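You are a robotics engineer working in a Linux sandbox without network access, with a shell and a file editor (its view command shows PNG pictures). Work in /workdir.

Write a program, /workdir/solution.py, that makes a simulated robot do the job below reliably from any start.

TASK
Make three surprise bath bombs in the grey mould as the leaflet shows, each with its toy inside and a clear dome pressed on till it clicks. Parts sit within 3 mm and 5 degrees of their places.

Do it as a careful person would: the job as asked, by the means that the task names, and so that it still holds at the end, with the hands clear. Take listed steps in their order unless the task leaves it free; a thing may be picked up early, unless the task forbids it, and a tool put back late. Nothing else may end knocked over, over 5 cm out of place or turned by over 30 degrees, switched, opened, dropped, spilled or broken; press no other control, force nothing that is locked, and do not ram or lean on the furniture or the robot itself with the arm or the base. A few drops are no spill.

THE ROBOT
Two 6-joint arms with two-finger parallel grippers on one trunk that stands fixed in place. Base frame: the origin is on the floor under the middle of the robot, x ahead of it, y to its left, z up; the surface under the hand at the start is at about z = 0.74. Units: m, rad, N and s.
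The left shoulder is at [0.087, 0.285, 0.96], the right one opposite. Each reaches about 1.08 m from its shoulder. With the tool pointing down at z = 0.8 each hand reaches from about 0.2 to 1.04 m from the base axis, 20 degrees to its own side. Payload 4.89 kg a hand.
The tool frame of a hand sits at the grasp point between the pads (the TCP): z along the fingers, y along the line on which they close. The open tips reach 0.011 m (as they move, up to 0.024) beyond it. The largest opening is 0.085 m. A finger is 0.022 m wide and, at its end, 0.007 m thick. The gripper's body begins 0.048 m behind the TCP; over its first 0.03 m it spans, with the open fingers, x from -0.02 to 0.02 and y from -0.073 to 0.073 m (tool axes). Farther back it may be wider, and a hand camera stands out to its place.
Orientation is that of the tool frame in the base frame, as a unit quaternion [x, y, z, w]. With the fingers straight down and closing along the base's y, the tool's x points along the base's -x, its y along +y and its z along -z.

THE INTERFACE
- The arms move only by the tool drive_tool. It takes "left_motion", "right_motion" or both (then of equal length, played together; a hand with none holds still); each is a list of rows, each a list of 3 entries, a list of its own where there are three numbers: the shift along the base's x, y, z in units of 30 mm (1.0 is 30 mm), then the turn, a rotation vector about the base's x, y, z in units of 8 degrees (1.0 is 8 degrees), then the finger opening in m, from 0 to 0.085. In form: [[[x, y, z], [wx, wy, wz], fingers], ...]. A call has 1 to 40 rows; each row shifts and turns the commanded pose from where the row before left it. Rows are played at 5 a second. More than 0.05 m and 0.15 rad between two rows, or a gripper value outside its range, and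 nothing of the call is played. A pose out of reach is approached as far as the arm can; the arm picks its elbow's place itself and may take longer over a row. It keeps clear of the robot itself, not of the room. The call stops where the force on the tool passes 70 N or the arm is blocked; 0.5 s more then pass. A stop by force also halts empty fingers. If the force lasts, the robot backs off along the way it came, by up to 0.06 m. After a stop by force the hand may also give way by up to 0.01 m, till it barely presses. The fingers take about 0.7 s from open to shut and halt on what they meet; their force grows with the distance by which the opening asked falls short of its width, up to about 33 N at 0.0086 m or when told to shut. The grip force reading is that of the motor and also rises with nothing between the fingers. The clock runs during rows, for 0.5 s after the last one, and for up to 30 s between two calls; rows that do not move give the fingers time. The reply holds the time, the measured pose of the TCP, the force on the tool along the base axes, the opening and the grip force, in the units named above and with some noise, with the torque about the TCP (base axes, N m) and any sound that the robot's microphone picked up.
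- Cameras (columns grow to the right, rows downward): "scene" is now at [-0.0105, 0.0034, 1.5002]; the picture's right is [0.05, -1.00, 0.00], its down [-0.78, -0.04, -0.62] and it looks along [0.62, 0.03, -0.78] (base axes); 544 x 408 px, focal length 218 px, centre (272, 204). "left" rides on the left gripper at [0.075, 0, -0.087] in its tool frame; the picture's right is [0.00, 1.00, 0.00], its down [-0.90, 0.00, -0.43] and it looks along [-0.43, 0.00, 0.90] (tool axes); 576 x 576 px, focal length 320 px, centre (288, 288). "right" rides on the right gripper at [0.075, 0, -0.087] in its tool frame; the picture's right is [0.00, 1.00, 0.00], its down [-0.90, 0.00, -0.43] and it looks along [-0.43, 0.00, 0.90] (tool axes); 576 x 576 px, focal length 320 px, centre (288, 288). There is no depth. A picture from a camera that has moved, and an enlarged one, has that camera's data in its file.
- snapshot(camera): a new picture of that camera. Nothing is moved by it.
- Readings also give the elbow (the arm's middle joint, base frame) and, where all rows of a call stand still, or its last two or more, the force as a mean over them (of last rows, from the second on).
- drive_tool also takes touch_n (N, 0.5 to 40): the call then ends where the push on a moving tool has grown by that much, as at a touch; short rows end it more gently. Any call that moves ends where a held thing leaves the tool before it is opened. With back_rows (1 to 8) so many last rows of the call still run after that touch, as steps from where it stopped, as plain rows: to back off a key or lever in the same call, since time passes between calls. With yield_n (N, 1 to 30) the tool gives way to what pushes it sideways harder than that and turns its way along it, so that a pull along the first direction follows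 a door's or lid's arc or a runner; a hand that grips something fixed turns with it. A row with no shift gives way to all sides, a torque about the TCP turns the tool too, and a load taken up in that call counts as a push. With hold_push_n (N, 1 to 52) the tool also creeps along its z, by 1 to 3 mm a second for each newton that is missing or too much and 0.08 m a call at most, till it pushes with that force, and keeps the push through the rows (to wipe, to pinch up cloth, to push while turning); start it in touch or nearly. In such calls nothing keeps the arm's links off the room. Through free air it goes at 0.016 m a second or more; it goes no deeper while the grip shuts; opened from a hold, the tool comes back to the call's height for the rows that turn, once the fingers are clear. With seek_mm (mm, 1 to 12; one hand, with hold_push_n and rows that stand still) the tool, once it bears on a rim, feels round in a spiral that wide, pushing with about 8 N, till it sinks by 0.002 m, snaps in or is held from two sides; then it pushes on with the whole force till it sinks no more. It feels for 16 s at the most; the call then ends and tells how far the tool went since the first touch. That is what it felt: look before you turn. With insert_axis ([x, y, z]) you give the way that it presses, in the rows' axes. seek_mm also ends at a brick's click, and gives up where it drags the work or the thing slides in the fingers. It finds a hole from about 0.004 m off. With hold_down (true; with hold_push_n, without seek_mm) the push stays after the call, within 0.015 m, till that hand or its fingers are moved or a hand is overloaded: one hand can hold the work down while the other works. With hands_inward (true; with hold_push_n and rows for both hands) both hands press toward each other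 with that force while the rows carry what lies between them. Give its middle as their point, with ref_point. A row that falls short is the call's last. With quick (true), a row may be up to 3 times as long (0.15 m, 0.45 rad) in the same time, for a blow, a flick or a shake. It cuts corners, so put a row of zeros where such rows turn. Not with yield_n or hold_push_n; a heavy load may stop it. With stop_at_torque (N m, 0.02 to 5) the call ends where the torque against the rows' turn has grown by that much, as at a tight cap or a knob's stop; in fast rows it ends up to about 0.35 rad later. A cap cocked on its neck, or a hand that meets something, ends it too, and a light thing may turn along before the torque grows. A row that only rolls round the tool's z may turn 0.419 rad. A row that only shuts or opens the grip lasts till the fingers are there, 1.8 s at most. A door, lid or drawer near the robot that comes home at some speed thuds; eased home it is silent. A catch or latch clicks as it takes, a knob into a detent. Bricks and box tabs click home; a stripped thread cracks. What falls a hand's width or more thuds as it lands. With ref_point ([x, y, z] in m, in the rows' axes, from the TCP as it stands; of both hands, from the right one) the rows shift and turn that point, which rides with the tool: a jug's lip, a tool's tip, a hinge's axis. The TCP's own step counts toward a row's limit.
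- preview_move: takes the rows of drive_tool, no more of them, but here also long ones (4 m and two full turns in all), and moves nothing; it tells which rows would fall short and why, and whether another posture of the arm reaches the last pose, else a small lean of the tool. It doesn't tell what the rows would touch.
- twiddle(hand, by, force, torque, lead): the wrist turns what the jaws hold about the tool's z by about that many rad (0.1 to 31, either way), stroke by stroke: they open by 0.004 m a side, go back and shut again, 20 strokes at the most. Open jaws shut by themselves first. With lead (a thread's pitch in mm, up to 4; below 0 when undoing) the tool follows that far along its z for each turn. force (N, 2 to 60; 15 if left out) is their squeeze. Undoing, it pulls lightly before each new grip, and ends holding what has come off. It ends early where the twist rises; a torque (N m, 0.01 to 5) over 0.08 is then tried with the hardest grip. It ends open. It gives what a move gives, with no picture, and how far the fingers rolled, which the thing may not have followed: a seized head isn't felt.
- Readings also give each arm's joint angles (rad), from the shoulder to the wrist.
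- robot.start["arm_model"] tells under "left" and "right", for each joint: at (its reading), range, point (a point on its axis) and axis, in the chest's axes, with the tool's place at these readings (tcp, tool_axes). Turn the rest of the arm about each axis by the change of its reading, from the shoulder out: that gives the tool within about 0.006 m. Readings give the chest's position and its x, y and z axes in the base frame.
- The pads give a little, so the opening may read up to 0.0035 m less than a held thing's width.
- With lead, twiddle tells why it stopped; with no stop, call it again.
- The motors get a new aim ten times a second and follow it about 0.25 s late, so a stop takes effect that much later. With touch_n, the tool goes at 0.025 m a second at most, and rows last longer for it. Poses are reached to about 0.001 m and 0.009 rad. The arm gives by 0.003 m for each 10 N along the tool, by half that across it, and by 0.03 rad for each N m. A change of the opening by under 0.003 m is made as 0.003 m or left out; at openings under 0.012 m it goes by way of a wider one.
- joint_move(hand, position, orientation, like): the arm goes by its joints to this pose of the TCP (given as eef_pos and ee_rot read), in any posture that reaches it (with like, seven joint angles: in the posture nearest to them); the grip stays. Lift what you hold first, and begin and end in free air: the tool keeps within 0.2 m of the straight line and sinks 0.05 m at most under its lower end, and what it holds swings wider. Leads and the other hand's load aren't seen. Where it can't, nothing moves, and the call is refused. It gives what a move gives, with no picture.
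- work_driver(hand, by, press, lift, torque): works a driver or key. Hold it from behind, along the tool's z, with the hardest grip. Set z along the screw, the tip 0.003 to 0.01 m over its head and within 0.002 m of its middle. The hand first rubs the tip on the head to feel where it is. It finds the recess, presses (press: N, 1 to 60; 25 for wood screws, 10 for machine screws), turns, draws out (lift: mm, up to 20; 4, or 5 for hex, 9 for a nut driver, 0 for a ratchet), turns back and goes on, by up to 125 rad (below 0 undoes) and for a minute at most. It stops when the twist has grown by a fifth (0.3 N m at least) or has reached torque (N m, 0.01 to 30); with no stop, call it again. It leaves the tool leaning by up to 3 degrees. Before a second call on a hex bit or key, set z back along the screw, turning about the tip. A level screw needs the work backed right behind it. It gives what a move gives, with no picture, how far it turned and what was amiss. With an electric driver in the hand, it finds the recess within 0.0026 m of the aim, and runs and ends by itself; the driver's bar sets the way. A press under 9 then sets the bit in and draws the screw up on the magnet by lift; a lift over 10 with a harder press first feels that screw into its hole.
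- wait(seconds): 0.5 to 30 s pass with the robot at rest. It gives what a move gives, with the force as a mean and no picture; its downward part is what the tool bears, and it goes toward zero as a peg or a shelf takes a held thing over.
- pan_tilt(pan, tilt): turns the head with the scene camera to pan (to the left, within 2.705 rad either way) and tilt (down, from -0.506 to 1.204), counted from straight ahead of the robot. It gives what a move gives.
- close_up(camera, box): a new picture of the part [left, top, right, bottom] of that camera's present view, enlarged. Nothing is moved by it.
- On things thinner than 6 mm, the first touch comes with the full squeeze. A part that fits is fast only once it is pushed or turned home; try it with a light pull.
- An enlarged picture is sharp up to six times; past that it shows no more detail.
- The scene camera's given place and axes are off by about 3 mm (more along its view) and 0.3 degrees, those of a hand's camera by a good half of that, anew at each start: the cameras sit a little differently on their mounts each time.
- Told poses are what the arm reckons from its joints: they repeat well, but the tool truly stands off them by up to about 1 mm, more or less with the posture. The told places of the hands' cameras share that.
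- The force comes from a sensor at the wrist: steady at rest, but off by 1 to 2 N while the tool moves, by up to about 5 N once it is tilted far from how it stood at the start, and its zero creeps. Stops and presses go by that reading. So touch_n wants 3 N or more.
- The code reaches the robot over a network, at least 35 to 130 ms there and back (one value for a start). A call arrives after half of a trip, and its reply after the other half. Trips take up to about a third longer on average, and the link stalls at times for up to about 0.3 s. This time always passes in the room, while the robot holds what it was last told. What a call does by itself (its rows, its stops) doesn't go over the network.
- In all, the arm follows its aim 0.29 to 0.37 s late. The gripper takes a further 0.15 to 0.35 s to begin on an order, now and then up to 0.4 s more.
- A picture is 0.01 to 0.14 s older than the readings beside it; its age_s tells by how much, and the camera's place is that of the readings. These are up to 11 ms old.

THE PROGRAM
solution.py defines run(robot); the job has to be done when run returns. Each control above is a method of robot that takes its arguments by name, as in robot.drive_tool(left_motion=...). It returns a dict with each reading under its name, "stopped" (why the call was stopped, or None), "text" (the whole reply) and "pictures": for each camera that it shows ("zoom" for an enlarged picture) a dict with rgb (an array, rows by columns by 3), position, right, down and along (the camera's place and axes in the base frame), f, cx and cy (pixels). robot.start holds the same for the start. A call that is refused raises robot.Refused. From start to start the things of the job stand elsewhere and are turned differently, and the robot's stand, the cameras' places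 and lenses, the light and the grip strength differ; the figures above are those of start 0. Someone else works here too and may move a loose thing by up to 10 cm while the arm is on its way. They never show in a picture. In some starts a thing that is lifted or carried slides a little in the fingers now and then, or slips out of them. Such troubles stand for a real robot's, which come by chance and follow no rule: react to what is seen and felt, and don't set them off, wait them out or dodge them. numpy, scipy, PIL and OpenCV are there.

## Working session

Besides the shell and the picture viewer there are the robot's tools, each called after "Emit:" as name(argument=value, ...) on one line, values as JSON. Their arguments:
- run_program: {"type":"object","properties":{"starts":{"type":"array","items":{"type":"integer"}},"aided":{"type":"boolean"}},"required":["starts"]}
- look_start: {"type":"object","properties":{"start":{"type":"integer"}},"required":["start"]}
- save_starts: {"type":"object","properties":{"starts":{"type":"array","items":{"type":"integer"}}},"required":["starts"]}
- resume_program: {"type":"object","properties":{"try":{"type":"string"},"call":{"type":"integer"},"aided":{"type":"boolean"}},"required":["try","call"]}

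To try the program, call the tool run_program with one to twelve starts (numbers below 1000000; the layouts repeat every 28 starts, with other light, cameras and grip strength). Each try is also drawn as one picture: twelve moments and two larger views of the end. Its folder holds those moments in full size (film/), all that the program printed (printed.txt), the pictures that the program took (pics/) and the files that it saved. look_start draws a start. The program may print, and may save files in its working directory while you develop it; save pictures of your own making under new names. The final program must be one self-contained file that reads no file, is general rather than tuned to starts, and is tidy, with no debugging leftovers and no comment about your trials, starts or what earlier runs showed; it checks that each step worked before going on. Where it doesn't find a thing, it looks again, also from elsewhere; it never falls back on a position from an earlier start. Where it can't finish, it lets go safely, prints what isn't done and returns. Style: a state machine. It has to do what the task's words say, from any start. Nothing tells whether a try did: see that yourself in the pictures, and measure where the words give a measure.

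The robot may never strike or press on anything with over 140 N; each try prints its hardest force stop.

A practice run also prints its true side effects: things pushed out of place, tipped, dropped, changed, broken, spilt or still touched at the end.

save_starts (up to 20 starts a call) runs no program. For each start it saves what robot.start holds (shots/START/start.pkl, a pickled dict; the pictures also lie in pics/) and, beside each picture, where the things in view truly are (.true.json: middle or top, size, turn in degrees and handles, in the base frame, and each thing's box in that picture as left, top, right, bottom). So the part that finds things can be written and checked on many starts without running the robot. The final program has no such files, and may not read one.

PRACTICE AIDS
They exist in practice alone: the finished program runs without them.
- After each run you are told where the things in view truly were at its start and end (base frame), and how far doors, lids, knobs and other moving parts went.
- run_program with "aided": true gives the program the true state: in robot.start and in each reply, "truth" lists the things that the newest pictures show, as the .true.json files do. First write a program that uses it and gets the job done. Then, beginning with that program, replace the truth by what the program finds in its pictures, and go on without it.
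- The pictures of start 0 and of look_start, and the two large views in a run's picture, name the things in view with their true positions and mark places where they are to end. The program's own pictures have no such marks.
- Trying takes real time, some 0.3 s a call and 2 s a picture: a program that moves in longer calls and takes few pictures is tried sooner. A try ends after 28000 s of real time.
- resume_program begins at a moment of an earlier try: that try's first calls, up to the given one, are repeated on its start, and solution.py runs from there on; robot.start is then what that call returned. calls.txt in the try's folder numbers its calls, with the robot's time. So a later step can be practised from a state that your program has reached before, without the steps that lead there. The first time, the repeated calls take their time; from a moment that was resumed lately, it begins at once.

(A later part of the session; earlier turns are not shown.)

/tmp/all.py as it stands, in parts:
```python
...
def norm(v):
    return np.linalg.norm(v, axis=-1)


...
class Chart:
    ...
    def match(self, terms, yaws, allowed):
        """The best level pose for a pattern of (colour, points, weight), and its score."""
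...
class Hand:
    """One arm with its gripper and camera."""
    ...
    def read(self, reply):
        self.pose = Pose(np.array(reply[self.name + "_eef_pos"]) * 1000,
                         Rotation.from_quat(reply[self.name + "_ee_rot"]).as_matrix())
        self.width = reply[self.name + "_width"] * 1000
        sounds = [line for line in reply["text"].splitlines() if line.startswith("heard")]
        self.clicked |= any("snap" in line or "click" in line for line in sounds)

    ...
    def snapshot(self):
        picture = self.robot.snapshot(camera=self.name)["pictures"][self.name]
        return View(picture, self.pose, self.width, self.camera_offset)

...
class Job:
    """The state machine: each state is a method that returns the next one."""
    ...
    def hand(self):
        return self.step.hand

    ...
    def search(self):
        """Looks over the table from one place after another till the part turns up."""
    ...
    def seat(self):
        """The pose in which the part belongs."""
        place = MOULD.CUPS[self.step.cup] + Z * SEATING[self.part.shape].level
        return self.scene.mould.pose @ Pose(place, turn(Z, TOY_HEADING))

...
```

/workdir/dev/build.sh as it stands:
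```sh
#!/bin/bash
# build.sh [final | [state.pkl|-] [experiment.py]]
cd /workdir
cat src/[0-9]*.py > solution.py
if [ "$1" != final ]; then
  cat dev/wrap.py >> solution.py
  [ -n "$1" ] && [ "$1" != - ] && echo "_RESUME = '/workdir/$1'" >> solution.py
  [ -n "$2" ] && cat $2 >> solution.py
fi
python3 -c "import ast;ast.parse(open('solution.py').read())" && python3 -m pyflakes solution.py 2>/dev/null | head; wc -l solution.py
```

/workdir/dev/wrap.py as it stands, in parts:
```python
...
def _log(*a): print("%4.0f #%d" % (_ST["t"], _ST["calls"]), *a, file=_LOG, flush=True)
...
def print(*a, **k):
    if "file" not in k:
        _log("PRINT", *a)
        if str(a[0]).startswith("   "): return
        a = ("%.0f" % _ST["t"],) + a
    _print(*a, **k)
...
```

View /tmp/a.png

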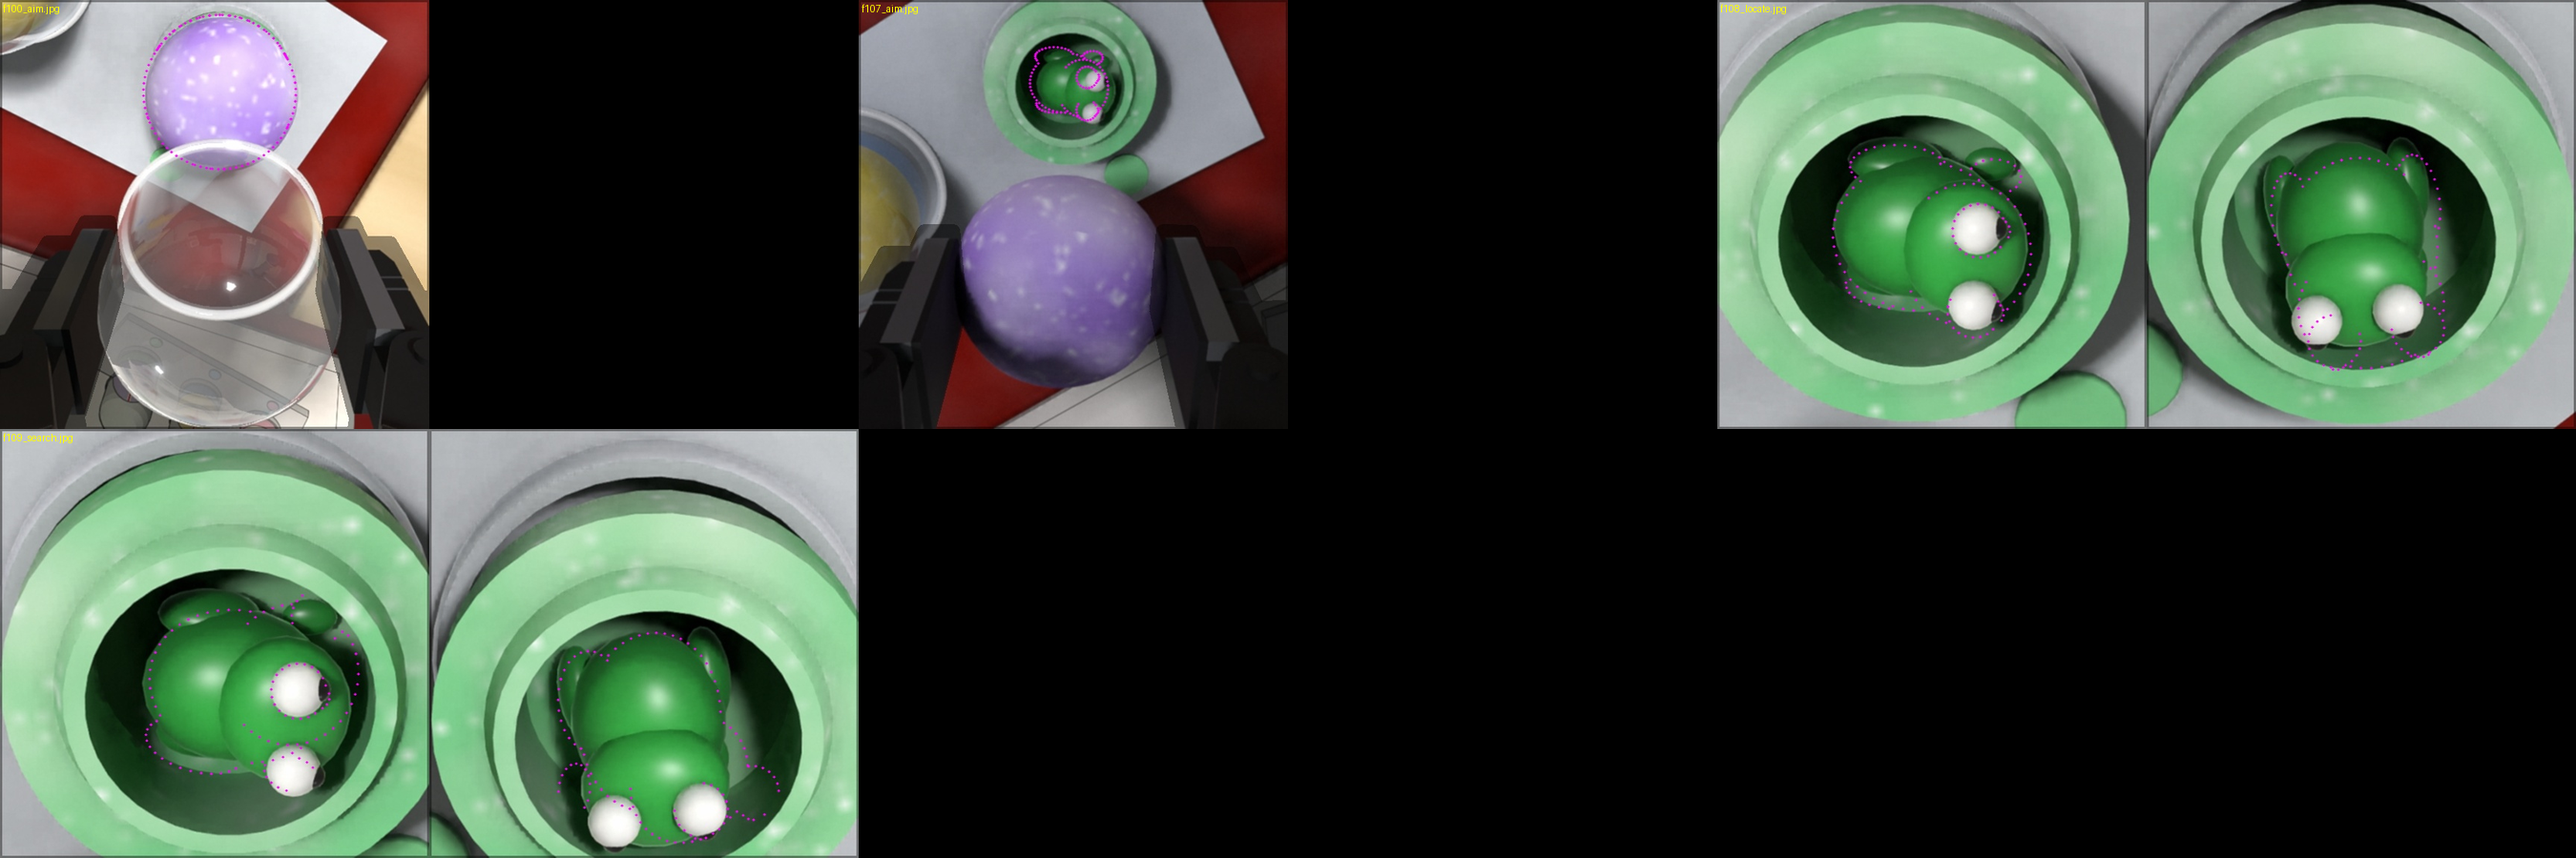

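```bash
cd /workdir; cut -c1-190 runs/031_start64/log.txt | awk '$1>=490' | grep -v "LOCATE\|APPROACH\|GRASP"
```

```text
 491 #257    fit f069 Mould [526.   52.5 740. ] t0.0 y-98.5 s0.99 err [-1.  -0.5 -0.2] true t0 y-98.0
 491 #258    fit f070 Round [557.9  39.  814.3] t0.8 y-23.1 s1.00 err [-1.   0.2  1.2] true t0 y-119.0
 491 #258    fit f071 Round [558.3  38.9 813.7] t1.0 y-23.4 s1.00 err [-0.8  0.   0.7] true t0 y-119.0
 491 #258    fit f072 Round [532.   52.1 747.5] t0.0 y-128.5 s0.98 err [-1.   0.1  0.3] true t0 y127.0
 491 #258    fit f073 Toy [532.2  52.1 759.5] t0.0 y-128.5 s0.81 err [-0.8 -0.9  0. ] true t0 y-129.0
 491 #258 SET_IN yellow upper shell w 47.5
 491 #258    goal [532.2  52.2 794.5] lean 1.0 held [-0.3 -0.3 23. ] planned [ 0.   0.  23.7]
 496 #260    drive [532.5  52.2 801.7] F [-0.3, 0.4, -0.2] w 47.5  
 499 #261    drive [532.6  52.3 795. ] F [0.1, 0.6, 0.6] w 47.5 stopped in row 13 (left hand): the force on the tool changed by as much as was asked; the commanded pose now l 
 502 #263 CHECK yellow upper shell w 59.8
 506 #266    fit f074 Mould [525.4  52.6 740. ] t0.0 y-98.4 s0.98 err [-1.6 -0.4 -0.2] true t0 y-98.0
 506 #267    fit f075 Round [532.3  51.9 771.7] t1.3 y-129.5 s1.00 err [-1.   0.   0.7] true t0 y-120.0
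 506 #267 PRINT    off [0.7 0.3 0.2] 0.0 1.3 1.0
 515 #271    fit f076 Round [582.3 430.3 748. ] t0.5 y-0.5 s1.00 err [-0.6 -0.6  1. ] true t0 y111.0
 518 #275    fit f077 Round [582.7 430.3 747.5] t0.0 y-0.5 s1.00 err [-0.3 -0.7  0.5] true t0 y111.0
 518 #275    tool [582.7 430.3 771.2] lean 0 roll -1 open 62 width 48 room 0.0 
 530 #280 AIM purple upper shell w 47.5
 537 #282    fit f078 Mould [525.7  53.  740. ] t0.0 y-98.4 s0.97 err [-1.3 -0.  -0.2] true t0 y-98.0
 537 #283    fit f079 Round [542.1 -44.7 815. ] t0.9 y-52.9 s0.98 err [-1.8  0.2  1. ] true t1 y58.0
 537 #283    fit f080 Round [542.7 -45.1 814.2] t1.1 y-53.2 s0.93 err [-1.5  0.   0.2] true t1 y58.0
 537 #283    fit f081 Round [519.4 -28.  747.5] t0.0 y-128.4 s0.95 err [-1.6  0.   0.3] true t0 y-134.0
 537 #283    fit f082 Toy [520.7 -27.1 759.5] t0.0 y-128.4 s0.91 err [-1.3 -0.1  0. ] true t0 y-129.0
 537 #283 SET_IN purple upper shell w 47.5
 537 #283    goal [519.9 -28.2 794.8] lean 1.3 held [ 0.  -0.2 23.3] planned [ 0.   0.  23.7]
 542 #285    drive [519.7 -28.2 801.8] F [0.1, 0.3, -0.1] w 47.5  
 545 #286    drive [519.7 -28.2 795.3] F [0.3, 0.3, 1.1] w 47.5 stopped in row 13 (left hand): the force on the tool changed by as much as was asked; the commanded pose now l 
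 549 #288 CHECK purple upper shell w 59.8
 553 #291    fit f083 Mould [525.5  53.  740. ] t0.0 y-98.4 s0.97 err [-1.5 -0.  -0.2] true t0 y-98.0
 553 #292    fit f084 Round [518.9 -28.6 771.7] t1.2 y-128.6 s1.00 err [-1.4 -0.5  0.7] true t0 y58.0
 553 #292 PRINT    off [-1.  -1.5  0.2] 0.0 1.2 1.0
 566 #297    fit f085 Round [ 524.5 -142.6  749.4] t0.2 y-1.1 s0.94 err [-0.6 -0.6  1.9] true t0 y-11.0
 570 #301    fit f086 Round [ 524.8 -142.4  747.5] t0.0 y-1.1 s0.72 err [-0.2 -0.4  0. ] true t0 y-11.0
 570 #301    tool [ 524.8 -142.4  779.5] lean 0 roll -3 open 69 width 55 room 0.0 
 582 #306 AIM dome for the pink cup w 54.0
 588 #308    fit f087 Mould [526.4  52.5 740. ] t0.0 y-98.5 s1.00 err [-0.6 -0.5 -0.2] true t0 y-98.0
 588 #309    fit f088 Round [567.  148.9 813.3] t0.5 y22.0 s0.97 err [-0.2 -0.2 -0.2] true t0 y11.0
 588 #309    fit f089 Round [567.1 149.  813.1] t0.5 y21.3 s0.99 err [-0.1 -0.1 -0.4] true t0 y11.0
 588 #309    fit f090 Round [544.1 130.6 771.5] t0.0 y-128.5 s0.80 err [-0.9 -0.4  0.5] true t0 y-57.0
 588 #309 SET_IN dome for the pink cup w 54.0
 588 #309    goal [544.1 130.3 785. ] lean 0.6 held [-0.5  0.1 32.3] planned [ 0.   0.  31.9]
 593 #311    drive [543.1 129.8 792.7] F [0.4, 0.8, 0.8] w 56.5  
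 596 #312    drive [544.3 129.8 789.5] F [0.5, 0.3, 1.8] w 56.5 stopped in row 10 (right hand): the force on the tool changed by as much as was asked; the commanded pose now  
 618 #316 CHECK dome for the pink cup w 67.3
 622 #319    fit f091 Mould [524.   55.1 740. ] t0.0 y-96.9 s0.88 err [-1.  -0.9 -0.2] true t0 y-97.0
 622 #320    fit f092 Round [539.6 133.7 753.9] t0.4 y-126.6 s0.93 err [-0.2 -0.3  1.4] true t0 y13.0
 622 #320 PRINT    off [ 0.2 -0.1  1.2] 0.0 0.4 0.93
 622 #320 PRESS dome for the pink cup w 85.3
 633 #324    drive [540.  134.1 826.5] F [0.2, 0.6, 2.7] w 0.0 stopped in row 22 (right hand): the force on the tool changed by as much as was asked; the commanded pose now  ['heard: snap']
 645 #330    fit f093 Round [ 593.4 -337.5  749.1] t0.2 y-2.6 s0.94 err [-0.7 -0.5  1.6] true t0 y-177.0
 649 #334    fit f094 Round [ 593.6 -337.3  747.5] t0.0 y-2.6 s0.78 err [-0.4 -0.3  0. ] true t0 y-177.0
 649 #334    tool [ 593.6 -337.3  779.4] lean 0 roll 18 open 69 width 55 room 0.0 
 660 #339 AIM dome for the blue cup w 53.6
 667 #341    fit f095 Mould [523.8  55.4 740. ] t0.0 y-97.0 s0.96 err [-1.2 -0.6 -0.2] true t0 y-97.0
 667 #342    fit f096 Round [553.   72.9 813.2] t0.8 y22.9 s0.98 err [-0.4 -0.1 -0.3] true t0 y-152.0
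 667 #342    fit f097 Round [553.   72.9 813.1] t0.7 y23.0 s0.97 err [-0.4 -0.1 -0.4] true t0 y-152.0
 667 #342    fit f098 Round [530.   56.1 771.5] t0.0 y-127.0 s0.92 err [-1.   0.1  0.5] true t0 y-118.0
 667 #342 SET_IN dome for the blue cup w 53.6
 667 #342    goal [529.9  54.3 784.2] lean 0.8 held [-0.5  0.1 31.5] planned [ 0.   0.  31.9]
 673 #344    drive [530.2  54.6 793. ] F [0.0, 0.6, 0.6] w 53.6  
 676 #345    drive [530.5  54.7 784.1] F [0.2, 0.6, 5.5] w 55.4  
 680 #347 CHECK dome for the blue cup w 67.0
 684 #350    fit f099 Mould [524.   55.3 740. ] t0.0 y-97.0 s0.93 err [-1.  -0.7 -0.2] true t0 y-97.0
 684 #351    fit f100 Round [529.7  54.6 753.8] t0.6 y-126.9 s0.93 err [-1.  -0.5  1.3] true t0 y-152.0
 684 #351 PRINT    off [0.1 0.  1. ] 0.0 0.6 0.93
 684 #351 PRESS dome for the blue cup w 85.3
 695 #355    drive [529.9  54.8 826.3] F [0.9, 0.7, 1.1] w 0.0 stopped in row 22 (right hand): the force on the tool changed by as much as was asked; the commanded pose now  ['heard: snap']
 706 #361    fit f101 Round [ 609.3 -255.7  749.2] t0.1 y3.6 s0.93 err [-0.7 -0.7  1.7] true t0 y-90.0
 710 #365    fit f102 Round [ 609.7 -255.5  747.5] t0.0 y3.6 s0.79 err [-0.3 -0.5  0. ] true t0 y-90.0
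 710 #365    tool [ 609.7 -255.5  779.4] lean 0 roll 0 open 69 width 55 room 0.0 
 720 #370 AIM dome for the green cup w 54.0
 726 #372    fit f103 Mould [524.2  55.4 740. ] t0.0 y-97.0 s0.94 err [-0.8 -0.6 -0.2] true t0 y-97.0
 726 #373    fit f104 Round [548.1 -13.5 813.5] t0.9 y22.5 s0.96 err [-0.  -0.1 -0. ] true t1 y-70.0
 726 #373    fit f105 Round [548.2 -13.3 813.2] t0.7 y22.9 s0.97 err [ 0.1 -0.  -0.3] true t1 y-70.0
 726 #373    fit f106 Round [520.3 -27.1 771.5] t0.0 y-127.0 s0.88 err [-0.7 -1.1  0.5] true t0 y60.0
 726 #373 SET_IN dome for the green cup w 54.0
 726 #373    goal [520.5 -24.6 785.7] lean 0.5 held [ 0.1 -0.4 33. ] planned [ 0.   0.  31.9]
 731 #375    drive [521.1 -24.1 794.3] F [0.5, 0.3, 0.9] w 56.5  
 735 #376    drive [520.9 -24.5 785.4] F [0.3, 0.2, 3.6] w 56.5  
 738 #378 CHECK dome for the green cup w 67.3
 742 #381    fit f107 Mould [524.2  55.8 740. ] t0.0 y-96.9 s0.94 err [-0.8 -0.2 -0.2] true t0 y-97.0
 742 #382    fit f108 Round [520.2 -24.6 753.7] t0.9 y-126.7 s0.91 err [-0.4 -0.6  1.2] true t0 y-70.0
 742 #382 PRINT    off [ 0.1 -0.2  1. ] 0.0 0.9 0.91
 742 #382 PRESS dome for the green cup w 85.3
 753 #386    drive [521.5 -24.5 826.3] F [0.3, 0.8, 1.9] w 0.0 stopped in row 21 (right hand): the force on the tool changed by as much as was asked; the commanded pose now  ['heard: snap']
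 754 #387 FINISH dome for the green cup w 0.0
 759 #388 PRINT All three bath bombs are made.
```

```bash
cd /workdir; ls runs/031_start64/state_3*; cat > dev/trace.py <<'E'

_drive0 = Hand.drive
def _trace(tag, hand):
    out = hand.robot.snapshot(camera=hand.name)
    c = _ST["job"].seat().p
    _log("   TRUE", tag, [(t["name"][:5], (np.array(t["centre"]) * 1000 - c * (1, 1, 0)).round(1).tolist(), t.get("tilt")) for t in out["truth"] if norm(np.array(t["centre"][:2]) * 1000 - c[:2]) < 15 and "mould" != t["name"][-5:]])
def _drive(self, poses, **k):
    r = _drive0(self, poses, **k)
    if _ST["state"] in ("set_in", "press"): _trace("z %.1f w %.1f" % (self.pose.p[2], self.width), self)
    return r
Hand.drive = _drive
_init_next = Job.next_step
def _nx(self):
    _ST["job"] = self
    return _init_next(self)
Job.next_step = _nx
E
dev/build.sh runs/031_start64/state_356.pkl dev/trace.py
```

```text
runs/031_start64/state_320.pkl
runs/031_start64/state_325.pkl
runs/031_start64/state_351.pkl
runs/031_start64/state_356.pkl
runs/031_start64/state_382.pkl
runs/031_start64/state_387.pkl
1668 solution.py
```

Emit:
resume_program(try="031_start64", call=356, aided=true)

```text
start 64: the program ran to its end; ended at 760 s after 42 calls; force stops 0; side effects: none; picture: runs/032_start64/film.png
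truly, at the start (base frame, m): three cup mould middle [0.527, 0.053, 0.749], turned -98.0 degrees; lower shell middle [0.51, 0.266, 0.761], turned -94.0 degrees; tiny toy duck middle [0.457, -0.343, 0.75], turned 69.0 degrees; upper shell middle [0.585, 0.349, 0.759], turned -30.0 degrees; lower shell middle [0.503, 0.433, 0.761], turned -180.0 degrees; tiny toy fish middle [0.479, -0.234, 0.758], turned 138.0 degrees; upper shell middle [0.6, 0.259, 0.759], turned -94.0 degrees; lower shell middle [0.516, 0.351, 0.761], turned -94.0 degrees; tiny toy frog middle [0.455, -0.121, 0.75], turned -99.0 degrees; upper shell middle [0.583, 0.431, 0.759], turned 111.0 degrees; mould dome middle [0.525, -0.142, 0.773], turned -11.0 degrees; mould dome middle [0.61, -0.255, 0.773], turned -90.0 degrees; mould dome middle [0.594, -0.337, 0.773], turned -177.0 degrees; shell board middle [0.561, 0.347, 0.744], turned -94.0 degrees; kitchen scale tare button middle [0.717, 0.44, 0.759], slid to -0.0 (shut 0.0, open 0.002); leaflet middle [0.782, 0.04, 0.873], turned -90.0 degrees
truly, at the end (base frame, m): three cup mould middle [0.524, 0.056, 0.749], turned -97.0 degrees; lower shell middle [0.54, 0.135, 0.761], turned -119.0 degrees; upper shell middle [0.541, 0.135, 0.783], turned -55.0 degrees; lower shell middle [0.531, 0.056, 0.761], turned 130.0 degrees; upper shell middle [0.531, 0.057, 0.783], turned -118.0 degrees; lower shell middle [0.521, -0.023, 0.761], turned -131.0 degrees; upper shell middle [0.52, -0.024, 0.783], turned 61.0 degrees; mould dome middle [0.521, -0.024, 0.777], turned -65.0 degrees; mould dome middle [0.53, 0.055, 0.777], turned -152.0 degrees; shell board middle [0.561, 0.347, 0.744], turned -94.0 degrees; toy and dome board middle [0.57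, -0.255, 0.744], turned -90.0 degrees; kitchen scale tare button middle [0.717, 0.44, 0.759], slid to -0.0 (shut 0.0, open 0.002); measuring jug middle [0.765, -0.375, 0.812], turned -90.0 degrees
truly, parts that move: kitchen scale tare button slides from 0 (shut) to 2 (open) mm: -0 at the start, -0 to -0 on the way, -0 at the end
760 All three bath bombs are made.
real 45 s
```

```bash
cd /workdir; cut -c1-220 runs/032_start64/log.txt | awk '$1>=725'
```

```text
 726 #372    fit f003 Mould [524.1  55.5 740. ] t0.0 y-97.0 s0.93 err [-0.9 -0.5 -0.2] true t0 y-97.0
 726 #373    fit f004 Round [548.8 -12.9 813. ] t1.0 y20.5 s0.97 err [ 0.4 -0.1  0.5] true t1 y-65.0
 726 #373    fit f005 Round [548.8 -12.9 813. ] t1.0 y22.8 s0.96 err [ 0.4 -0.1  0.5] true t1 y-65.0
 726 #373    fit f006 Round [520.2 -27.  771.5] t0.0 y-127.0 s0.77 err [-0.8 -1.   0.5] true t0 y60.0
 726 #373 SET_IN dome for the green cup w 54.0
 726 #373    goal [520.4 -24.5 784.9] lean 0.7 held [-0.3 -0.1 32.2] planned [ 0.   0.  31.9]
 728 #375    TRUE z 844.8 w 54.0 [('lower', [0.7, -1.4, 761.0], 0), ('upper', [0.7, -1.4, 783.0], 0), ('mould', [-0.3, 0.6, 838.0], 1)]
 732 #376    drive [520.5 -24.3 793.2] F [-0.2, 0.5, 0.9] w 56.5  
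 732 #377    TRUE z 793.2 w 56.5 [('lower', [0.7, 2.6, 763.0], 8), ('upper', [0.7, -0.4, 785.0], 8), ('mould', [0.7, 0.6, 787.0], 1)]
 735 #378    drive [520.4 -24.1 784.9] F [-0.5, 0.0, 3.4] w 56.5  
 735 #379    TRUE z 784.9 w 56.5 [('lower', [0.7, 1.6, 761.0], 0), ('upper', [-0.3, 0.6, 783.0], 0), ('mould', [0.7, 0.6, 778.0], 0)]
 737 #381    TRUE z 783.5 w 67.7 [('lower', [0.7, 1.6, 761.0], 0), ('upper', [-0.3, 0.6, 783.0], 0), ('mould', [0.7, 0.6, 778.0], 0)]
 739 #383    TRUE z 838.7 w 67.7 [('lower', [0.7, 1.6, 761.0], 0), ('upper', [-0.3, 0.6, 783.0], 0), ('mould', [0.7, 0.6, 778.0], 0)]
 739 #383 CHECK dome for the green cup w 67.7
 743 #386    fit f007 Mould [524.1  56.  740. ] t0.0 y-97.1 s0.94 err [ 0.1 -0.  -0.2] true t0 y-97.0
 743 #387    fit f008 Round [520.3 -24.3 753.9] t0.6 y-128.2 s0.94 err [-0.5 -0.3  1.4] true t0 y-65.0
 743 #387 PRINT    off [ 0.4 -0.1  1.2] 0.0 0.6 0.94
 743 #387 PRESS dome for the green cup w 85.3
 746 #389    TRUE z 848.0 w 0.0 [('lower', [0.8, 1.2, 761.0], 0), ('upper', [-0.2, 0.2, 783.0], 0), ('mould', [0.8, 0.2, 778.0], 0)]
 748 #391    TRUE z 843.3 w 0.0 [('lower', [0.8, 1.2, 761.0], 0), ('upper', [-0.2, 0.2, 783.0], 0), ('mould', [0.8, 0.2, 778.0], 0)]
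 749 #393    TRUE z 832.4 w 0.0 [('lower', [0.8, 1.2, 761.0], 0), ('upper', [-0.2, 0.2, 783.0], 0), ('mould', [0.8, 0.2, 778.0], 0)]
 754 #394    drive [520.5 -24.1 826.3] F [0.1, 0.9, 2.5] w 0.0 stopped in row 21 (right hand): the force on the tool changed by as much as was asked; the commanded pose now  ['heard: snap']
 754 #395    TRUE z 826.3 w 0.0 [('lower', [0.8, 1.2, 761.0], 0), ('upper', [-0.2, 0.2, 783.0], 0), ('mould', [-0.2, 0.2, 777.0], 0)]
 755 #397    TRUE z 843.5 w 0.0 [('lower', [0.8, 1.2, 761.0], 0), ('upper', [-0.2, 0.2, 783.0], 0), ('mould', [0.8, 0.2, 777.0], 0)]
 755 #397 FINISH dome for the green cup w 0.0
 760 #398 PRINT All three bath bombs are made.
```

```bash
cd /workdir; cut -c1-170 runs/031_start66/log.txt | awk '($1>=110 && $1<=215)' | head -40; echo; cut -c1-170 runs/031_start66/log.txt | awk '($1>=440 && $1<=640)' | head -50; grep -A6 "CHECK duck" runs/031_start66/log.txt | cut -c1-170
```

```text
 113 #52 CHECK pink lower shell w 60.4
 117 #55    fit f014 Mould [626.5 -81.  740. ] t0.0 y89.7 s0.81 err [ 1.5 -0.  -0.2] true t0 y90.0
 117 #56    fit f015 Round [ 620.3 -161.2  747.8] t1.7 y59.4 s0.83 err [ 1.  -1.   0.5] true t0 y-106.0
 117 #56 PRINT    off [-0.2  0.   0.3] 0.0 1.7 0.83
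 117 #56 LOCATE blue lower shell w 85.2
 127 #60    fit f016 Round [521.2 334.3 749.7] t0.4 y-0.9 s0.92 err [0.1 0.3 2.5] true t0 y-48.0
 127 #60 APPROACH blue lower shell w 85.2
 131 #64    fit f017 Round [522.5 334.2 747.5] t0.0 y-0.9 s0.48 err [1.5 0.2 0.3] true t0 y-48.0
 131 #64 PRINT blue lower shell: it has been moved
 131 #64 RECOVER blue lower shell w 85.2
 131 #64 LOCATE blue lower shell w 85.2
 141 #68    fit f018 Round [521.3 334.2 749.6] t0.3 y-0.1 s0.93 err [0.2 0.1 2.3] true t0 y-48.0
 141 #68 APPROACH blue lower shell w 85.2
 145 #72    fit f019 Round [522.4 334.6 747.5] t0.0 y-0.1 s0.53 err [1.4 0.6 0.3] true t0 y-48.0
 145 #72 PRINT blue lower shell: it has been moved
 145 #72 RECOVER blue lower shell w 85.2
 145 #72 LOCATE blue lower shell w 85.2
 154 #76    fit f020 Round [521.3 334.2 749.7] t0.4 y-0.5 s0.93 err [0.2 0.1 2.5] true t0 y-48.0
 154 #76 APPROACH blue lower shell w 85.2
 158 #80    fit f021 Round [522.3 334.3 747.5] t0.0 y-0.5 s0.49 err [1.3 0.3 0.3] true t0 y-48.0
 158 #80 PRINT blue lower shell: it has been moved
 158 #80 RECOVER blue lower shell w 85.2
 158 #80 LOCATE blue lower shell w 85.2
 168 #84    fit f022 Round [521.2 334.4 749.6] t0.4 y-0.3 s0.93 err [0.1 0.3 2.4] true t0 y-48.0
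 168 #84 APPROACH blue lower shell w 85.2
 172 #88    fit f023 Round [522.3 334.2 747.5] t0.0 y-0.3 s0.51 err [1.3 0.2 0.3] true t0 y-48.0
 172 #88 PRINT blue lower shell: it has been moved
 172 #88 RECOVER blue lower shell w 85.2
 172 #88 LOCATE blue lower shell w 85.2
 182 #92    fit f024 Round [521.3 334.3 749.9] t0.3 y0.3 s0.93 err [0.2 0.2 2.6] true t0 y-48.0
 182 #92 APPROACH blue lower shell w 85.2
 186 #96    fit f025 Round [522.5 334.4 747.5] t0.0 y0.3 s0.52 err [1.5 0.4 0.3] true t0 y-48.0
 186 #96 PRINT blue lower shell: it has been moved
 186 #96 RECOVER blue lower shell w 85.2
 186 #96 LOCATE blue lower shell w 85.2
 196 #100    fit f026 Round [521.1 334.2 749.7] t0.4 y-0.3 s0.93 err [0.  0.1 2.5] true t0 y-48.0
 196 #100 APPROACH blue lower shell w 85.2
 199 #104    fit f027 Round [522.3 334.3 747.5] t0.0 y-0.3 s0.57 err [1.3 0.3 0.3] true t0 y-48.0
 199 #104 GRASP blue lower shell w 85.2
 199 #104    tool [522.3 334.3 781.8] lean 0 roll -6 open 62 width 48 room 0.0 

 443 #224 AIM frog w 16.0
 450 #226    fit f059 Mould [626.  -81.5 740. ] t0.0 y90.0 s0.97 err [ 1.  -0.5 -0.2] true t0 y90.0
 450 #227    fit f060 Toy [603.9 -28.7 813.6] t0.2 y60.0 s0.99 err [ 0.9 -0.8  0.1] true t0 y60.0
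 450 #227    fit f061 Toy [603.8 -28.9 813.3] t0.1 y59.8 s0.99 err [ 0.8 -0.9 -0.2] true t0 y60.0
 450 #227    fit f062 Round [620.9  -1.4 747.5] t0.0 y60.0 s0.97 err [ 0.9 -0.4  0.3] true t0 y146.0
 450 #227 SET_IN frog w 16.0
 450 #227    goal [620.4  -0.4 791.1] lean 0.2 held [-0.9  0.7 31.6] planned [ 0.   0.  32.2]
 454 #229    drive [620.9  -0.5 810.9] F [0.7, -0.6, -0.3] w 16.0  
 458 #230    drive [620.9  -0.8 800.2] F [0.8, -1.2, -0.7] w 16.0  
 462 #232 CHECK frog w 28.0
 467 #235    fit f063 Mould [625.8 -81.4 740. ] t0.0 y90.0 s0.97 err [ 0.8 -0.4 -0.2] true t0 y90.0
 467 #236    fit f064 Toy [620.8  -1.  759.6] t0.5 y60.8 s0.99 err [ 0.9 -0.1  0.1] true t0 y60.0
 467 #236 PRINT    off [1.1 0.4 0.1] 0.8 0.5 0.99
 473 #237 LOCATE white upper shell w 85.2
 482 #241    fit f065 Round [663.1 172.  749.6] t0.5 y1.7 s0.98 err [ 0.1 -0.1  2.6] true t0 y176.0
 482 #241 APPROACH white upper shell w 85.2
 486 #245    fit f066 Round [663.7 171.8 747.5] t0.0 y1.7 s0.71 err [ 0.7 -0.2  0.5] true t0 y176.0
 486 #245 GRASP white upper shell w 85.2
 486 #245    tool [663.7 171.8 771.2] lean 0 roll -18 open 62 width 48 room 0.0 
 500 #250 AIM white upper shell w 47.6
 506 #252    fit f067 Mould [626.1 -81.3 740. ] t0.0 y89.7 s0.86 err [ 1.1 -0.3 -0.2] true t0 y90.0
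 506 #253    fit f068 Round [ 645.7 -177.7  815.9] t0.2 y0.1 s0.97 err [-0.2  0.3  2.9] true t0 y174.0
 506 #253    fit f069 Round [ 619.5 -160.9  747.5] t0.0 y59.7 s0.58 err [ 0.5 -0.9  0.3] true t0 y-106.0
 506 #253    fit f070 Toy [ 619.7 -161.5  759.5] t0.0 y59.7 s0.79 err [ 0.6 -0.5  0. ] true t0 y59.0
 506 #253 SET_IN white upper shell w 47.6
 506 #253    goal [ 619.8 -160.6  792.2] lean 0.1 held [ 0.1 -0.4 20.7] planned [ 0.   0.  23.7]
 511 #255    drive [ 620.  -160.9  798.6] F [-0.3, 0.6, 0.2] w 47.6  
 513 #256    drive [ 620.1 -161.   797.4] F [0.0, 0.5, 0.7] w 47.6 stopped in row 8 (left hand): the force on the tool changed by as much as was asked; the commanded pose
 516 #258    drive [ 620.8 -161.1  798.9] F [0.0, 0.4, -1.0] w 47.6  
 518 #259    drive [ 620.8 -161.6  797.4] F [0.5, 0.5, 0.3] w 47.6 stopped in row 8 (left hand): the force on the tool changed by as much as was asked; the commanded pose
 521 #261    drive [ 620.8 -159.4  799.1] F [-0.1, 0.5, -1.2] w 47.6  
 523 #262    drive [ 621.1 -159.5  798.6] F [-0.2, 0.2, 0.1] w 47.6 stopped in row 7 (left hand): the force on the tool changed by as much as was asked; the commanded pos
 525 #264    drive [ 619.  -159.5  799.7] F [0.0, -0.3, -1.0] w 47.6  
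 528 #265    drive [ 619.3 -159.7  795.4] F [0.5, 0.4, 1.0] w 47.6 stopped in row 11 (left hand): the force on the tool changed by as much as was asked; the commanded pos
 531 #267    drive [ 619.  -159.9  798.9] F [0.0, 0.1, -0.8] w 47.6  
 534 #268    drive [ 619.  -161.   795.5] F [0.2, 0.2, 1.1] w 47.6 stopped in row 12 (left hand): the force on the tool changed by as much as was asked; the commanded pos
 536 #270    drive [ 618.8 -162.   798.9] F [0.0, 0.0, -0.9] w 47.6  
 538 #271    drive [ 619.1 -161.9  797.5] F [-0.2, 0.7, -0.7] w 47.6 stopped in row 8 (left hand): the force on the tool changed by as much as was asked; the commanded po
 541 #273    drive [ 620.  -161.9  799.2] F [-0.2, 0.2, -0.7] w 47.6  
 544 #274    drive [ 620.7 -162.4  797. ] F [0.2, -0.1, 0.2] w 47.6 stopped in row 10 (left hand): the force on the tool changed by as much as was asked; the commanded po
 546 #276    drive [ 621.6 -160.3  798.9] F [-0.7, 0.3, -0.3] w 47.6  
 548 #277    drive [ 622.2 -160.7  798.5] F [-0.4, 0.2, 0.3] w 47.6 stopped in row 7 (left hand): the force on the tool changed by as much as was asked; the commanded pos
 551 #279    drive [ 621.7 -159.8  798.8] F [-0.4, 0.1, 0.2] w 47.6  
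 553 #280    drive [ 621.7 -160.1  798. ] F [0.0, 0.3, 0.2] w 47.6 stopped in row 7 (left hand): the force on the tool changed by as much as was asked; the commanded pose
 555 #282    drive [ 621.  -158.6  798.9] F [0.0, 0.7, -0.4] w 47.6  
 558 #283    drive [ 621.1 -159.4  798.3] F [0.4, 0.4, 0.3] w 47.6 stopped in row 8 (left hand): the force on the tool changed by as much as was asked; the commanded pose
 560 #285    drive [ 619.9 -158.4  799.4] F [-0.1, -0.3, -0.6] w 47.6  
 562 #286    drive [ 619.9 -158.8  798.2] F [-0.3, 0.2, 0.4] w 47.6 stopped in row 7 (left hand): the force on the tool changed by as much as was asked; the commanded pos
 564 #288    drive [ 619.1 -158.7  799.1] F [-0.2, 0.1, -0.8] w 47.6  
 567 #289    drive [ 618.7 -159.2  797.3] F [-0.2, 0.2, 0.6] w 47.6 stopped in row 9 (left hand): the force on the tool changed by as much as was asked; the commanded pos
 336 #168 CHECK duck w 34.8
 340 #171    fit f045 Mould [624.8 -80.8 740. ] t0.0 y90.0 s1.00 err [-0.2  0.2 -0.2] true t0 y90.0
 340 #172    fit f046 Toy [ 618.7 -161.2  759.5] t0.9 y58.2 s0.98 err [-0.2 -0.1 -0. ] true t0 y59.0
 340 #172 PRINT    off [-0.  -0.3 -0. ] 1.8 0.9 0.98
 340 #172 LOCATE fish w 85.2
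 348 #176    fit f047 Toy [ 562.1 -334.6  746.3] t0.2 y72.7 s0.97 err [ 0.1 -0.5 -1.2] true t0 y73.0
 348 #176 APPROACH fish w 85.2
```

```bash
cd /workdir; grep -h offsets runs/031*/log.txt | cut -c1-70; cat > dev/zerr.py <<'E'
import re,glob,sys,numpy as np
np.set_printoptions(precision=1,suppress=True)
for f in sorted(sum([glob.glob(a+'/log.txt') for a in sys.argv[1:]],[])):
    L=open(f).read().splitlines(); st=None; E={}
    for l in L:
        m=re.match(r'\s*\d+ #\d+ ([A-Z_]+) (.*)',l)
        if m and m.group(1)!='PRINT': st=m.group(1); nm=m.group(2); k=0
        m=re.search(r'fit f\d+ (\w+) .* s([\d.]+) err \[(.*)\] true t(\d+)',l)
        if m and st:
            k+=1; e=np.array(m.group(3).split(),float); h='L' if 'shell' in nm else 'R'
            if float(m.group(2))<0.8 or abs(e).max()>6: continue
            if st=='LOCATE': E.setdefault(h+'loc',[]).append(e)
            if st=='AIM' and k==2: E.setdefault(h+'load',[]).append(e)
    print(f[5:-8],' '.join('%s %s'%(k,np.median(E[k],0)) for k in ('Lloc','Lload','Rloc','Rload') if k in E))
E
python3 dev/zerr.py 'runs/031*' 'runs/028*'; ls runs/031_start66/pics | head -20
```

```text
  49 #23    offsets [ 0.5  0.3 -0.6] [-1.7 -0.1  1. ] back 739.0 [('pi
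  52 #23    offsets [-0.5 -1.6 -0.3] [-0.5 -0.4 -3.2] back 686.0 [('pi
  48 #23    offsets [ 2.4  1.3 -4.3] [ 0.7 -2.4  3.4] back 638.0 [('pi
  49 #23    offsets [-1.3  0.9  1.3] [ 1.8  0.4 -3.5] back 737.0 [('pi
  49 #23    offsets [0.6 1.2 0.3] [ 1.7 -2.1 -4. ] back 785.0 [('pink 
  52 #23    offsets [-0.6  0.  -1.9] [ 0.7  1.2 -3.2] back 782.0 [('pi
  49 #23    offsets [-0.3  0.4 -1.3] [ 1.5  0.3 -0.6] back 738.0 [('pi
  51 #23    offsets [ 0.1  1.2 -2.4] [-1.5  1.1  2.6] back 787.0 [('pi
  50 #23    offsets [-0.6 -1.6 -2.1] [ 1.6 -1.5 -4.2] back 684.0 [('pi
  50 #23    offsets [ 2.6  1.2 -0.3] [ 0.2 -0.5 -1.7] back 736.0 [('pi
  51 #23    offsets [-0.9  0.5 -2.7] [ 1.2 -0.1 -4.6] back 736.0 [('pi
  48 #23    offsets [-2.1 -0.2  0.5] [-0.1  0.3 -0.4] back 786.0 [('pi
028_start32 Lloc [ 0.2 -0.2  1.2] Lload [-0.4  0.5  1.3] Rloc [0.1 0.1 0.1] Rload [ 0.3  0.2 -1.1]
028_start33 Lloc [0.2 0.3 0.4] Lload [-0.5  0.2  0.8] Rloc [-0.2  0.2  0.1] Rload [ 0.1  0.3 -0.4]
028_start35 Lloc [-0.9 -0.1  1.7] Lload [-0.3  0.2  1.6] Rloc [-0.3 -0.1  0.8] Rload [-0.2  0.6  0.1]
028_start37 Lloc [0.3 0.2 1.1] Lload [-0.1  0.5  1.2] Rloc [-0.2  0.5  0.2] Rload [-0.1  0.6 -1.2]
028_start38 Lloc [ 0.2 -0.2  0.6] Lload [0.1 0.3 0.8] Rloc [ 0.4 -0.2 -0.5] Rload [ 0.5  0.7 -0.5]
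028_start40 Lloc [-0.2 -0.4  1.8] Lload [-0.1  0.2  2.1] Rloc [-0.3  0.  -0.7] Rload [-0.4 -0.9 -0.6]
028_start41 Lloc [-0.2 -0.4  0.7] Lload [-0.3  0.2  0.5] Rloc [-0.1 -0.2  0.5] Rload [-0.3 -0.9  0. ]
031_start56 Lloc [-0.1  0.1  1.8] Lload [-0.1  0.6  1.9] Rloc [ 0.6  0.  -0.5] Rload [ 0.4 -0.3 -0.8]
031_start57 Lloc [-0.8  0.2  0.8] Lload [-0.1  1.2  0.6] Rloc [-0.2 -0.1  0.6] Rload [-0.3 -0.4  0. ]
031_start58 Lloc [ 0.4 -0.8  1.2] Lload [ 0.1 -0.2  1.2] Rloc [ 0.4 -0.1 -0.1] Rload [ 0.8  0.  -0.9]
031_start59 Lloc [-0.1  0.2  1. ] Lload [-0.3  0.6  1.1] Rloc [ 0.2  0.4 -0.1] Rload [ 0.1  0.7 -0.5]
031_start60 Lloc [-0.4  0.2  0.7] Lload [-1.1  0.4  0.3] Rloc [-0.7 -0.8  0.2] Rload [-0.1 -0.9  0.2]
031_start61 Lloc [-0.2  0.5  0.9] Lload [-0.4 -0.1  0.5] Rloc [-1.5 -0.2 -0.8] Rload [-0.6 -0.1 -1. ]
031_start62 Lloc [-0.8 -0.3  1.5] Lload [-0.9 -0.2  1.2] Rloc [0.3 0.1 0.4] Rload [-0.2 -0.1  0.3]
031_start63 Lloc [-0.4 -0.2 -0.1] Lload [-0.2  0.8  0. ] Rloc [ 0.3 -1.2  0. ] Rload [ 1.  -0.6 -0.6]
031_start64 Lloc [-0.8 -0.7  0.9] Lload [-1.1  0.1  1.2] Rloc [-0.6 -0.6  1.8] Rload [-0.3 -0.2 -0.1]
031_start65 Lloc [ 0.4 -0.6  1. ] Lload [-0.5  0.2  1.3] Rloc [-0.1  0.4  0.5] Rload [ 0.2  0.1 -0.8]
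031_start66 Lloc [0.2 0.1 2.5] Lload [-0.3  0.   2.5] Rloc [ 0.  -0.3 -0.6] Rload [ 0.1 -0.4  0.1]
031_start67 Lloc [-1.1 -0.5  1.7] Lload [-0.9 -0.6  1.5] Rloc [-0.2  0.6  0.2] Rload [-0.9  0.2 -0.4]
000_left.json
000_left.png
000_right.json
000_right.png
000_scene.json
000_scene.png
002_left.json
002_left.png
004_right.json
004_right.png
008_right.json
008_right.png
012_right.json
012_right.png
016_right.json
016_right.png
022_left.json
022_left.png
025_left.json
025_left.png
```

```bash
cd /workdir; cut -c1-170 runs/031_start67/log.txt | awk '($1>=285 && $1<=450)' | grep -v "RECOVER\|APPROACH"| head -44; echo; cut -c1-170 runs/031_start56/log.txt | awk '($1>=675 && $1<=780)' | grep -v "RECOVER\|APPROACH\|GRASP"
```

```text
 288 #143    fit f039 Mould [711.9  -9.4 740. ] t0.0 y-91.3 s1.00 err [-2.1 -0.4 -0.2] true t0 y-91.0
 288 #144    fit f040 Toy [720.2  70.5 759.5] t0.4 y-121.7 s0.96 err [-1.8 -0.5  0. ] true t0 y-121.0
 288 #144 PRINT    off [0.5 0.1 0. ] 0.4 0.4 0.96
 288 #144 LOCATE fish w 85.2
 297 #148    fit f041 Toy [ 780.7 -261.1  739.9] t0.1 y-68.7 s0.96 err [-0.3  0.9  0.4] true t0 y-69.0
 303 #152    fit f042 Toy [ 779.4 -261.9  740. ] t0.0 y-68.7 s0.83 err [-1.6  0.1  0.5] true t0 y-69.0
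 303 #152 GRASP fish w 85.2
 303 #152    tool [ 776.5 -263.   768.2] lean 30 roll 20 open 35 width 23 room 29.6 turning
 312 #155    drive [ 775.  -263.4  772.6] F [0.3, -1.0, -1.2] w 34.8 stopped in row 13 (right hand): the force on the tool changed by as much as was asked; the commanded 
 312 #155 PRINT fish: a finger met something
 314 #156 LOCATE fish w 34.8
 323 #161    fit f043 Toy [ 780.9 -261.2  739.4] t0.1 y-68.7 s0.96 err [-0.1  0.8 -0.1] true t0 y-69.0
 329 #165    fit f044 Toy [ 779.9 -261.9  740. ] t0.0 y-68.7 s0.89 err [-1.1  0.1  0.5] true t0 y-69.0
 329 #165 GRASP fish w 85.2
 329 #165    tool [ 777.1 -263.   768.3] lean 30 roll 21 open 35 width 23 room 29.4 turning
 337 #168    drive [ 776.5 -263.9  772.3] F [0.3, -1.2, -1.7] w 34.8 stopped in row 13 (right hand): the force on the tool changed by as much as was asked; the commanded 
 337 #168 PRINT fish: a finger met something
 339 #169 LOCATE fish w 34.8
 349 #174    fit f045 Toy [ 780.9 -261.2  739.5] t0.2 y-68.7 s0.97 err [-0.2  0.8  0. ] true t0 y-69.0
 354 #178    fit f046 Toy [ 779.8 -261.5  740. ] t0.0 y-68.7 s0.87 err [-1.2  0.5  0.5] true t0 y-69.0
 354 #178 GRASP fish w 85.2
 354 #178    tool [ 777.  -262.6  768.3] lean 30 roll 20 open 35 width 23 room 29.2 turning
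 363 #181    drive [ 774.8 -263.9  772.6] F [0.0, -1.4, -1.9] w 35.1 stopped in row 13 (right hand): the force on the tool changed by as much as was asked; the commanded 
 363 #181 PRINT fish: a finger met something
 364 #182 LOCATE fish w 35.1
 374 #187    fit f047 Toy [ 780.8 -261.3  739.7] t0.1 y-68.7 s0.94 err [-0.2  0.7  0.2] true t0 y-69.0
 379 #191    fit f048 Toy [ 779.6 -261.8  740. ] t0.0 y-68.7 s0.84 err [-1.4  0.2  0.5] true t0 y-69.0
 379 #191 GRASP fish w 85.2
 379 #191    tool [ 776.8 -262.9  768.2] lean 30 roll 20 open 35 width 23 room 28.7 turning
 388 #194    drive [ 774.6 -263.5  772.5] F [0.3, -1.2, -1.6] w 35.1 stopped in row 13 (right hand): the force on the tool changed by as much as was asked; the commanded 
 388 #194 PRINT fish: a finger met something
 390 #195 LOCATE fish w 35.1
 400 #200    fit f049 Toy [ 781.  -261.4  739.3] t0.1 y-68.7 s0.96 err [-0.   0.6 -0.2] true t0 y-69.0
 405 #204    fit f050 Toy [ 780.1 -261.9  740. ] t0.0 y-68.7 s0.87 err [-0.9  0.1  0.5] true t0 y-69.0
 405 #204 GRASP fish w 85.2
 405 #204    tool [ 777.2 -263.   768.3] lean 30 roll 20 open 35 width 23 room 29.7 turning
 418 #209 PUT_DOWN fish w 23.1
 424 #212    drive [ 725.  -390.3  781.3] F [0.3, -1.1, -1.6] w 23.1  
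 427 #213    drive [ 723.7 -390.1  775.7] F [0.7, -0.9, -1.0] w 23.1 stopped in row 11 (right hand): the force on the tool changed by as much as was asked; the commanded 
 431 #215 LOCATE fish w 34.8
 441 #220    fit f051 Toy [ 726.9 -390.   746.8] t0.1 y-90.3 s0.99 err [-0.1  1.  -0.7] true t0 y-90.0
 444 #224    fit f052 Toy [ 726.3 -390.2  747.5] t0.0 y-90.3 s0.94 err [-0.7  0.8 -0. ] true t0 y-90.0
 444 #224 GRASP fish w 85.2
 444 #224    tool [ 726.3 -390.2  779.4] lean 0 roll 9 open 37 width 23 room 0.0 

 681 #348    fit f084 Mould [651.3  -5.2 740. ] t0.0 y-86.3 s0.94 err [ 0.3  0.8 -0.2] true t0 y-86.0
 681 #349    fit f085 Round [690.7 -97.7 815.3] t0.8 y-41.1 s1.00 err [-0.1  0.4  2.3] true t0 y136.0
 681 #349    fit f086 Round [691.7 -98.2 813.7] t1.9 y-40.7 s0.56 err [0.4 0.  0.7] true t0 y136.0
 681 #349    fit f087 Round [662.5 -84.5 747.6] t0.0 y-116.3 s0.64 err [0.5 0.5 0.3] true t0 y20.0
 681 #349    fit f088 Toy [661.6 -84.3 759.6] t0.0 y-116.3 s0.87 err [0.6 0.7 0.1] true t0 y-117.0
 681 #349 SET_IN purple upper shell w 46.8
 681 #349    goal [662.6 -84.7 794. ] lean 1.9 held [-0.6  0.1 22.5] planned [ 0.   0.  23.7]
 685 #351    drive [662.6 -84.9 800.9] F [-0.1, -0.4, 0.1] w 46.8  
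 688 #352    drive [662.5 -84.9 794.9] F [-0.7, 0.8, 3.9] w 46.8  
 693 #354 CHECK purple upper shell w 60.4
 697 #357    fit f089 Mould [651.5  -5.2 740. ] t0.0 y-86.1 s0.97 err [ 0.5  0.8 -0.2] true t0 y-86.0
 697 #358    fit f090 Round [663.2 -85.2 772.1] t4.1 y-117.7 s0.92 err [0.4 0.1 1. ] true t0 y136.0
 697 #358 PRINT    off [-0.6 -0.3  0.5] 0.0 4.1 0.92
 697 #358 PRINT purple upper shell: it does not sit right
 697 #358 LOCATE purple upper shell w 85.2
 703 #362    fit f091 Round [662.  -85.  773.1] t1.1 y-1.4 s0.98 err [-0.2 -0.   2.1] true t0 y136.0
 708 #366    fit f092 Round [662.  -84.4 773.1] t0.0 y-1.4 s0.99 err [0.  0.6 2.1] true t0 y136.0
 708 #366    tool [662.  -84.4 796.9] lean 0 roll -1 open 62 width 48 room 2.5 
 720 #371 AIM purple upper shell w 46.8
 722 #373    fit f093 Mould [651.4  -5.  740. ] t0.0 y-86.2 s0.95 err [ 0.4  1.  -0.2] true t0 y-86.0
 722 #374    fit f094 Round [689.7 -97.4 813.5] t0.5 y4.4 s1.00 err [-0.3  0.7  2.5] true t0 y141.0
 722 #374    fit f095 Round [689.8 -97.4 813.4] t0.5 y3.9 s1.00 err [-0.3  0.6  2.4] true t0 y141.0
 722 #374    fit f096 Round [662.7 -84.4 747.6] t0.0 y-116.2 s0.70 err [0.7 0.6 0.3] true t0 y20.0
 722 #374    fit f097 Toy [662.  -84.4 759.6] t0.0 y-116.2 s0.90 err [0.  0.6 0.1] true t0 y-117.0
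 722 #374 SET_IN purple upper shell w 46.8
 722 #374    goal [662.8 -84.8 795.5] lean 0.2 held [ 0.2  0.2 23.9] planned [ 0.   0.  23.7]
 726 #376    drive [663.1 -84.4 802.6] F [-0.6, -0.4, -0.4] w 46.8  
 729 #377    drive [663.3 -84.7 797.5] F [-0.2, 0.3, 0.8] w 46.8 stopped in row 13 (left hand): the force on the tool changed by as much as was asked; the commanded pose 
 733 #379 CHECK purple upper shell w 60.0
 737 #382    fit f098 Mould [651.2  -4.9 740. ] t0.0 y-86.1 s0.96 err [ 0.2  1.1 -0.2] true t0 y-86.0
 737 #383    fit f099 Round [664.1 -84.7 772.1] t4.3 y-116.1 s0.99 err [0.4 0.8 1.1] true t0 y141.0
 737 #383 PRINT    off [0.8 0.2 0.5] 0.0 4.3 0.99
 737 #383 PRINT purple upper shell: it does not sit right
 737 #383 LOCATE purple upper shell w 85.2
 744 #387    fit f100 Round [663.3 -84.8 773.2] t0.9 y-0.3 s0.97 err [0.2 0.2 2.2] true t0 y141.0
 748 #391    fit f101 Round [663.2 -83.9 773.2] t0.0 y-0.3 s0.99 err [0.2 1.1 2.2] true t0 y141.0
 748 #391    tool [663.2 -83.9 796.9] lean 0 roll -0 open 62 width 48 room 2.4 
 760 #396 AIM purple upper shell w 47.2
 762 #398    fit f102 Mould [651.3  -5.1 740. ] t0.0 y-86.1 s0.96 err [ 0.3  0.9 -0.2] true t0 y-86.0
 762 #399    fit f103 Round [689.9 -97.3 812.6] t0.5 y3.7 s1.00 err [-0.1  0.8  1.6] true t1 y145.0
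 762 #399    fit f104 Round [690.  -97.3 812.4] t0.6 y3.8 s1.00 err [-0.1  0.7  1.4] true t1 y145.0
 762 #399    fit f105 Round [662.7 -84.5 747.6] t0.0 y-116.1 s0.73 err [0.7 0.5 0.3] true t0 y19.0
 762 #399    fit f106 Toy [662.1 -84.4 759.6] t0.0 y-116.1 s0.91 err [0.  0.6 0.1] true t0 y-117.0
 762 #399 SET_IN purple upper shell w 47.2
 762 #399    goal [662.9 -84.7 795.1] lean 0.3 held [ 0.2  0.  23.6] planned [ 0.   0.  23.7]
 767 #401    drive [662.8 -84.9 802.7] F [-0.7, 0.2, -0.4] w 46.8  
 771 #402    drive [663.1 -84.5 796.9] F [-0.8, 0.6, 0.9] w 46.8 stopped in row 14 (left hand): the force on the tool changed by as much as was asked; the commanded pose 
 774 #404 CHECK purple upper shell w 60.0
 778 #407    fit f107 Mould [651.2  -4.8 740. ] t0.0 y-86.1 s0.96 err [ 0.2  1.2 -0.2] true t0 y-86.0
 778 #408    fit f108 Round [663.8 -84.7 772.1] t3.9 y-116.9 s0.99 err [0.  0.7 1.1] true t0 y141.0
 778 #408 PRINT    off [ 0.4 -0.1  0.5] 0.0 3.9 0.99
```

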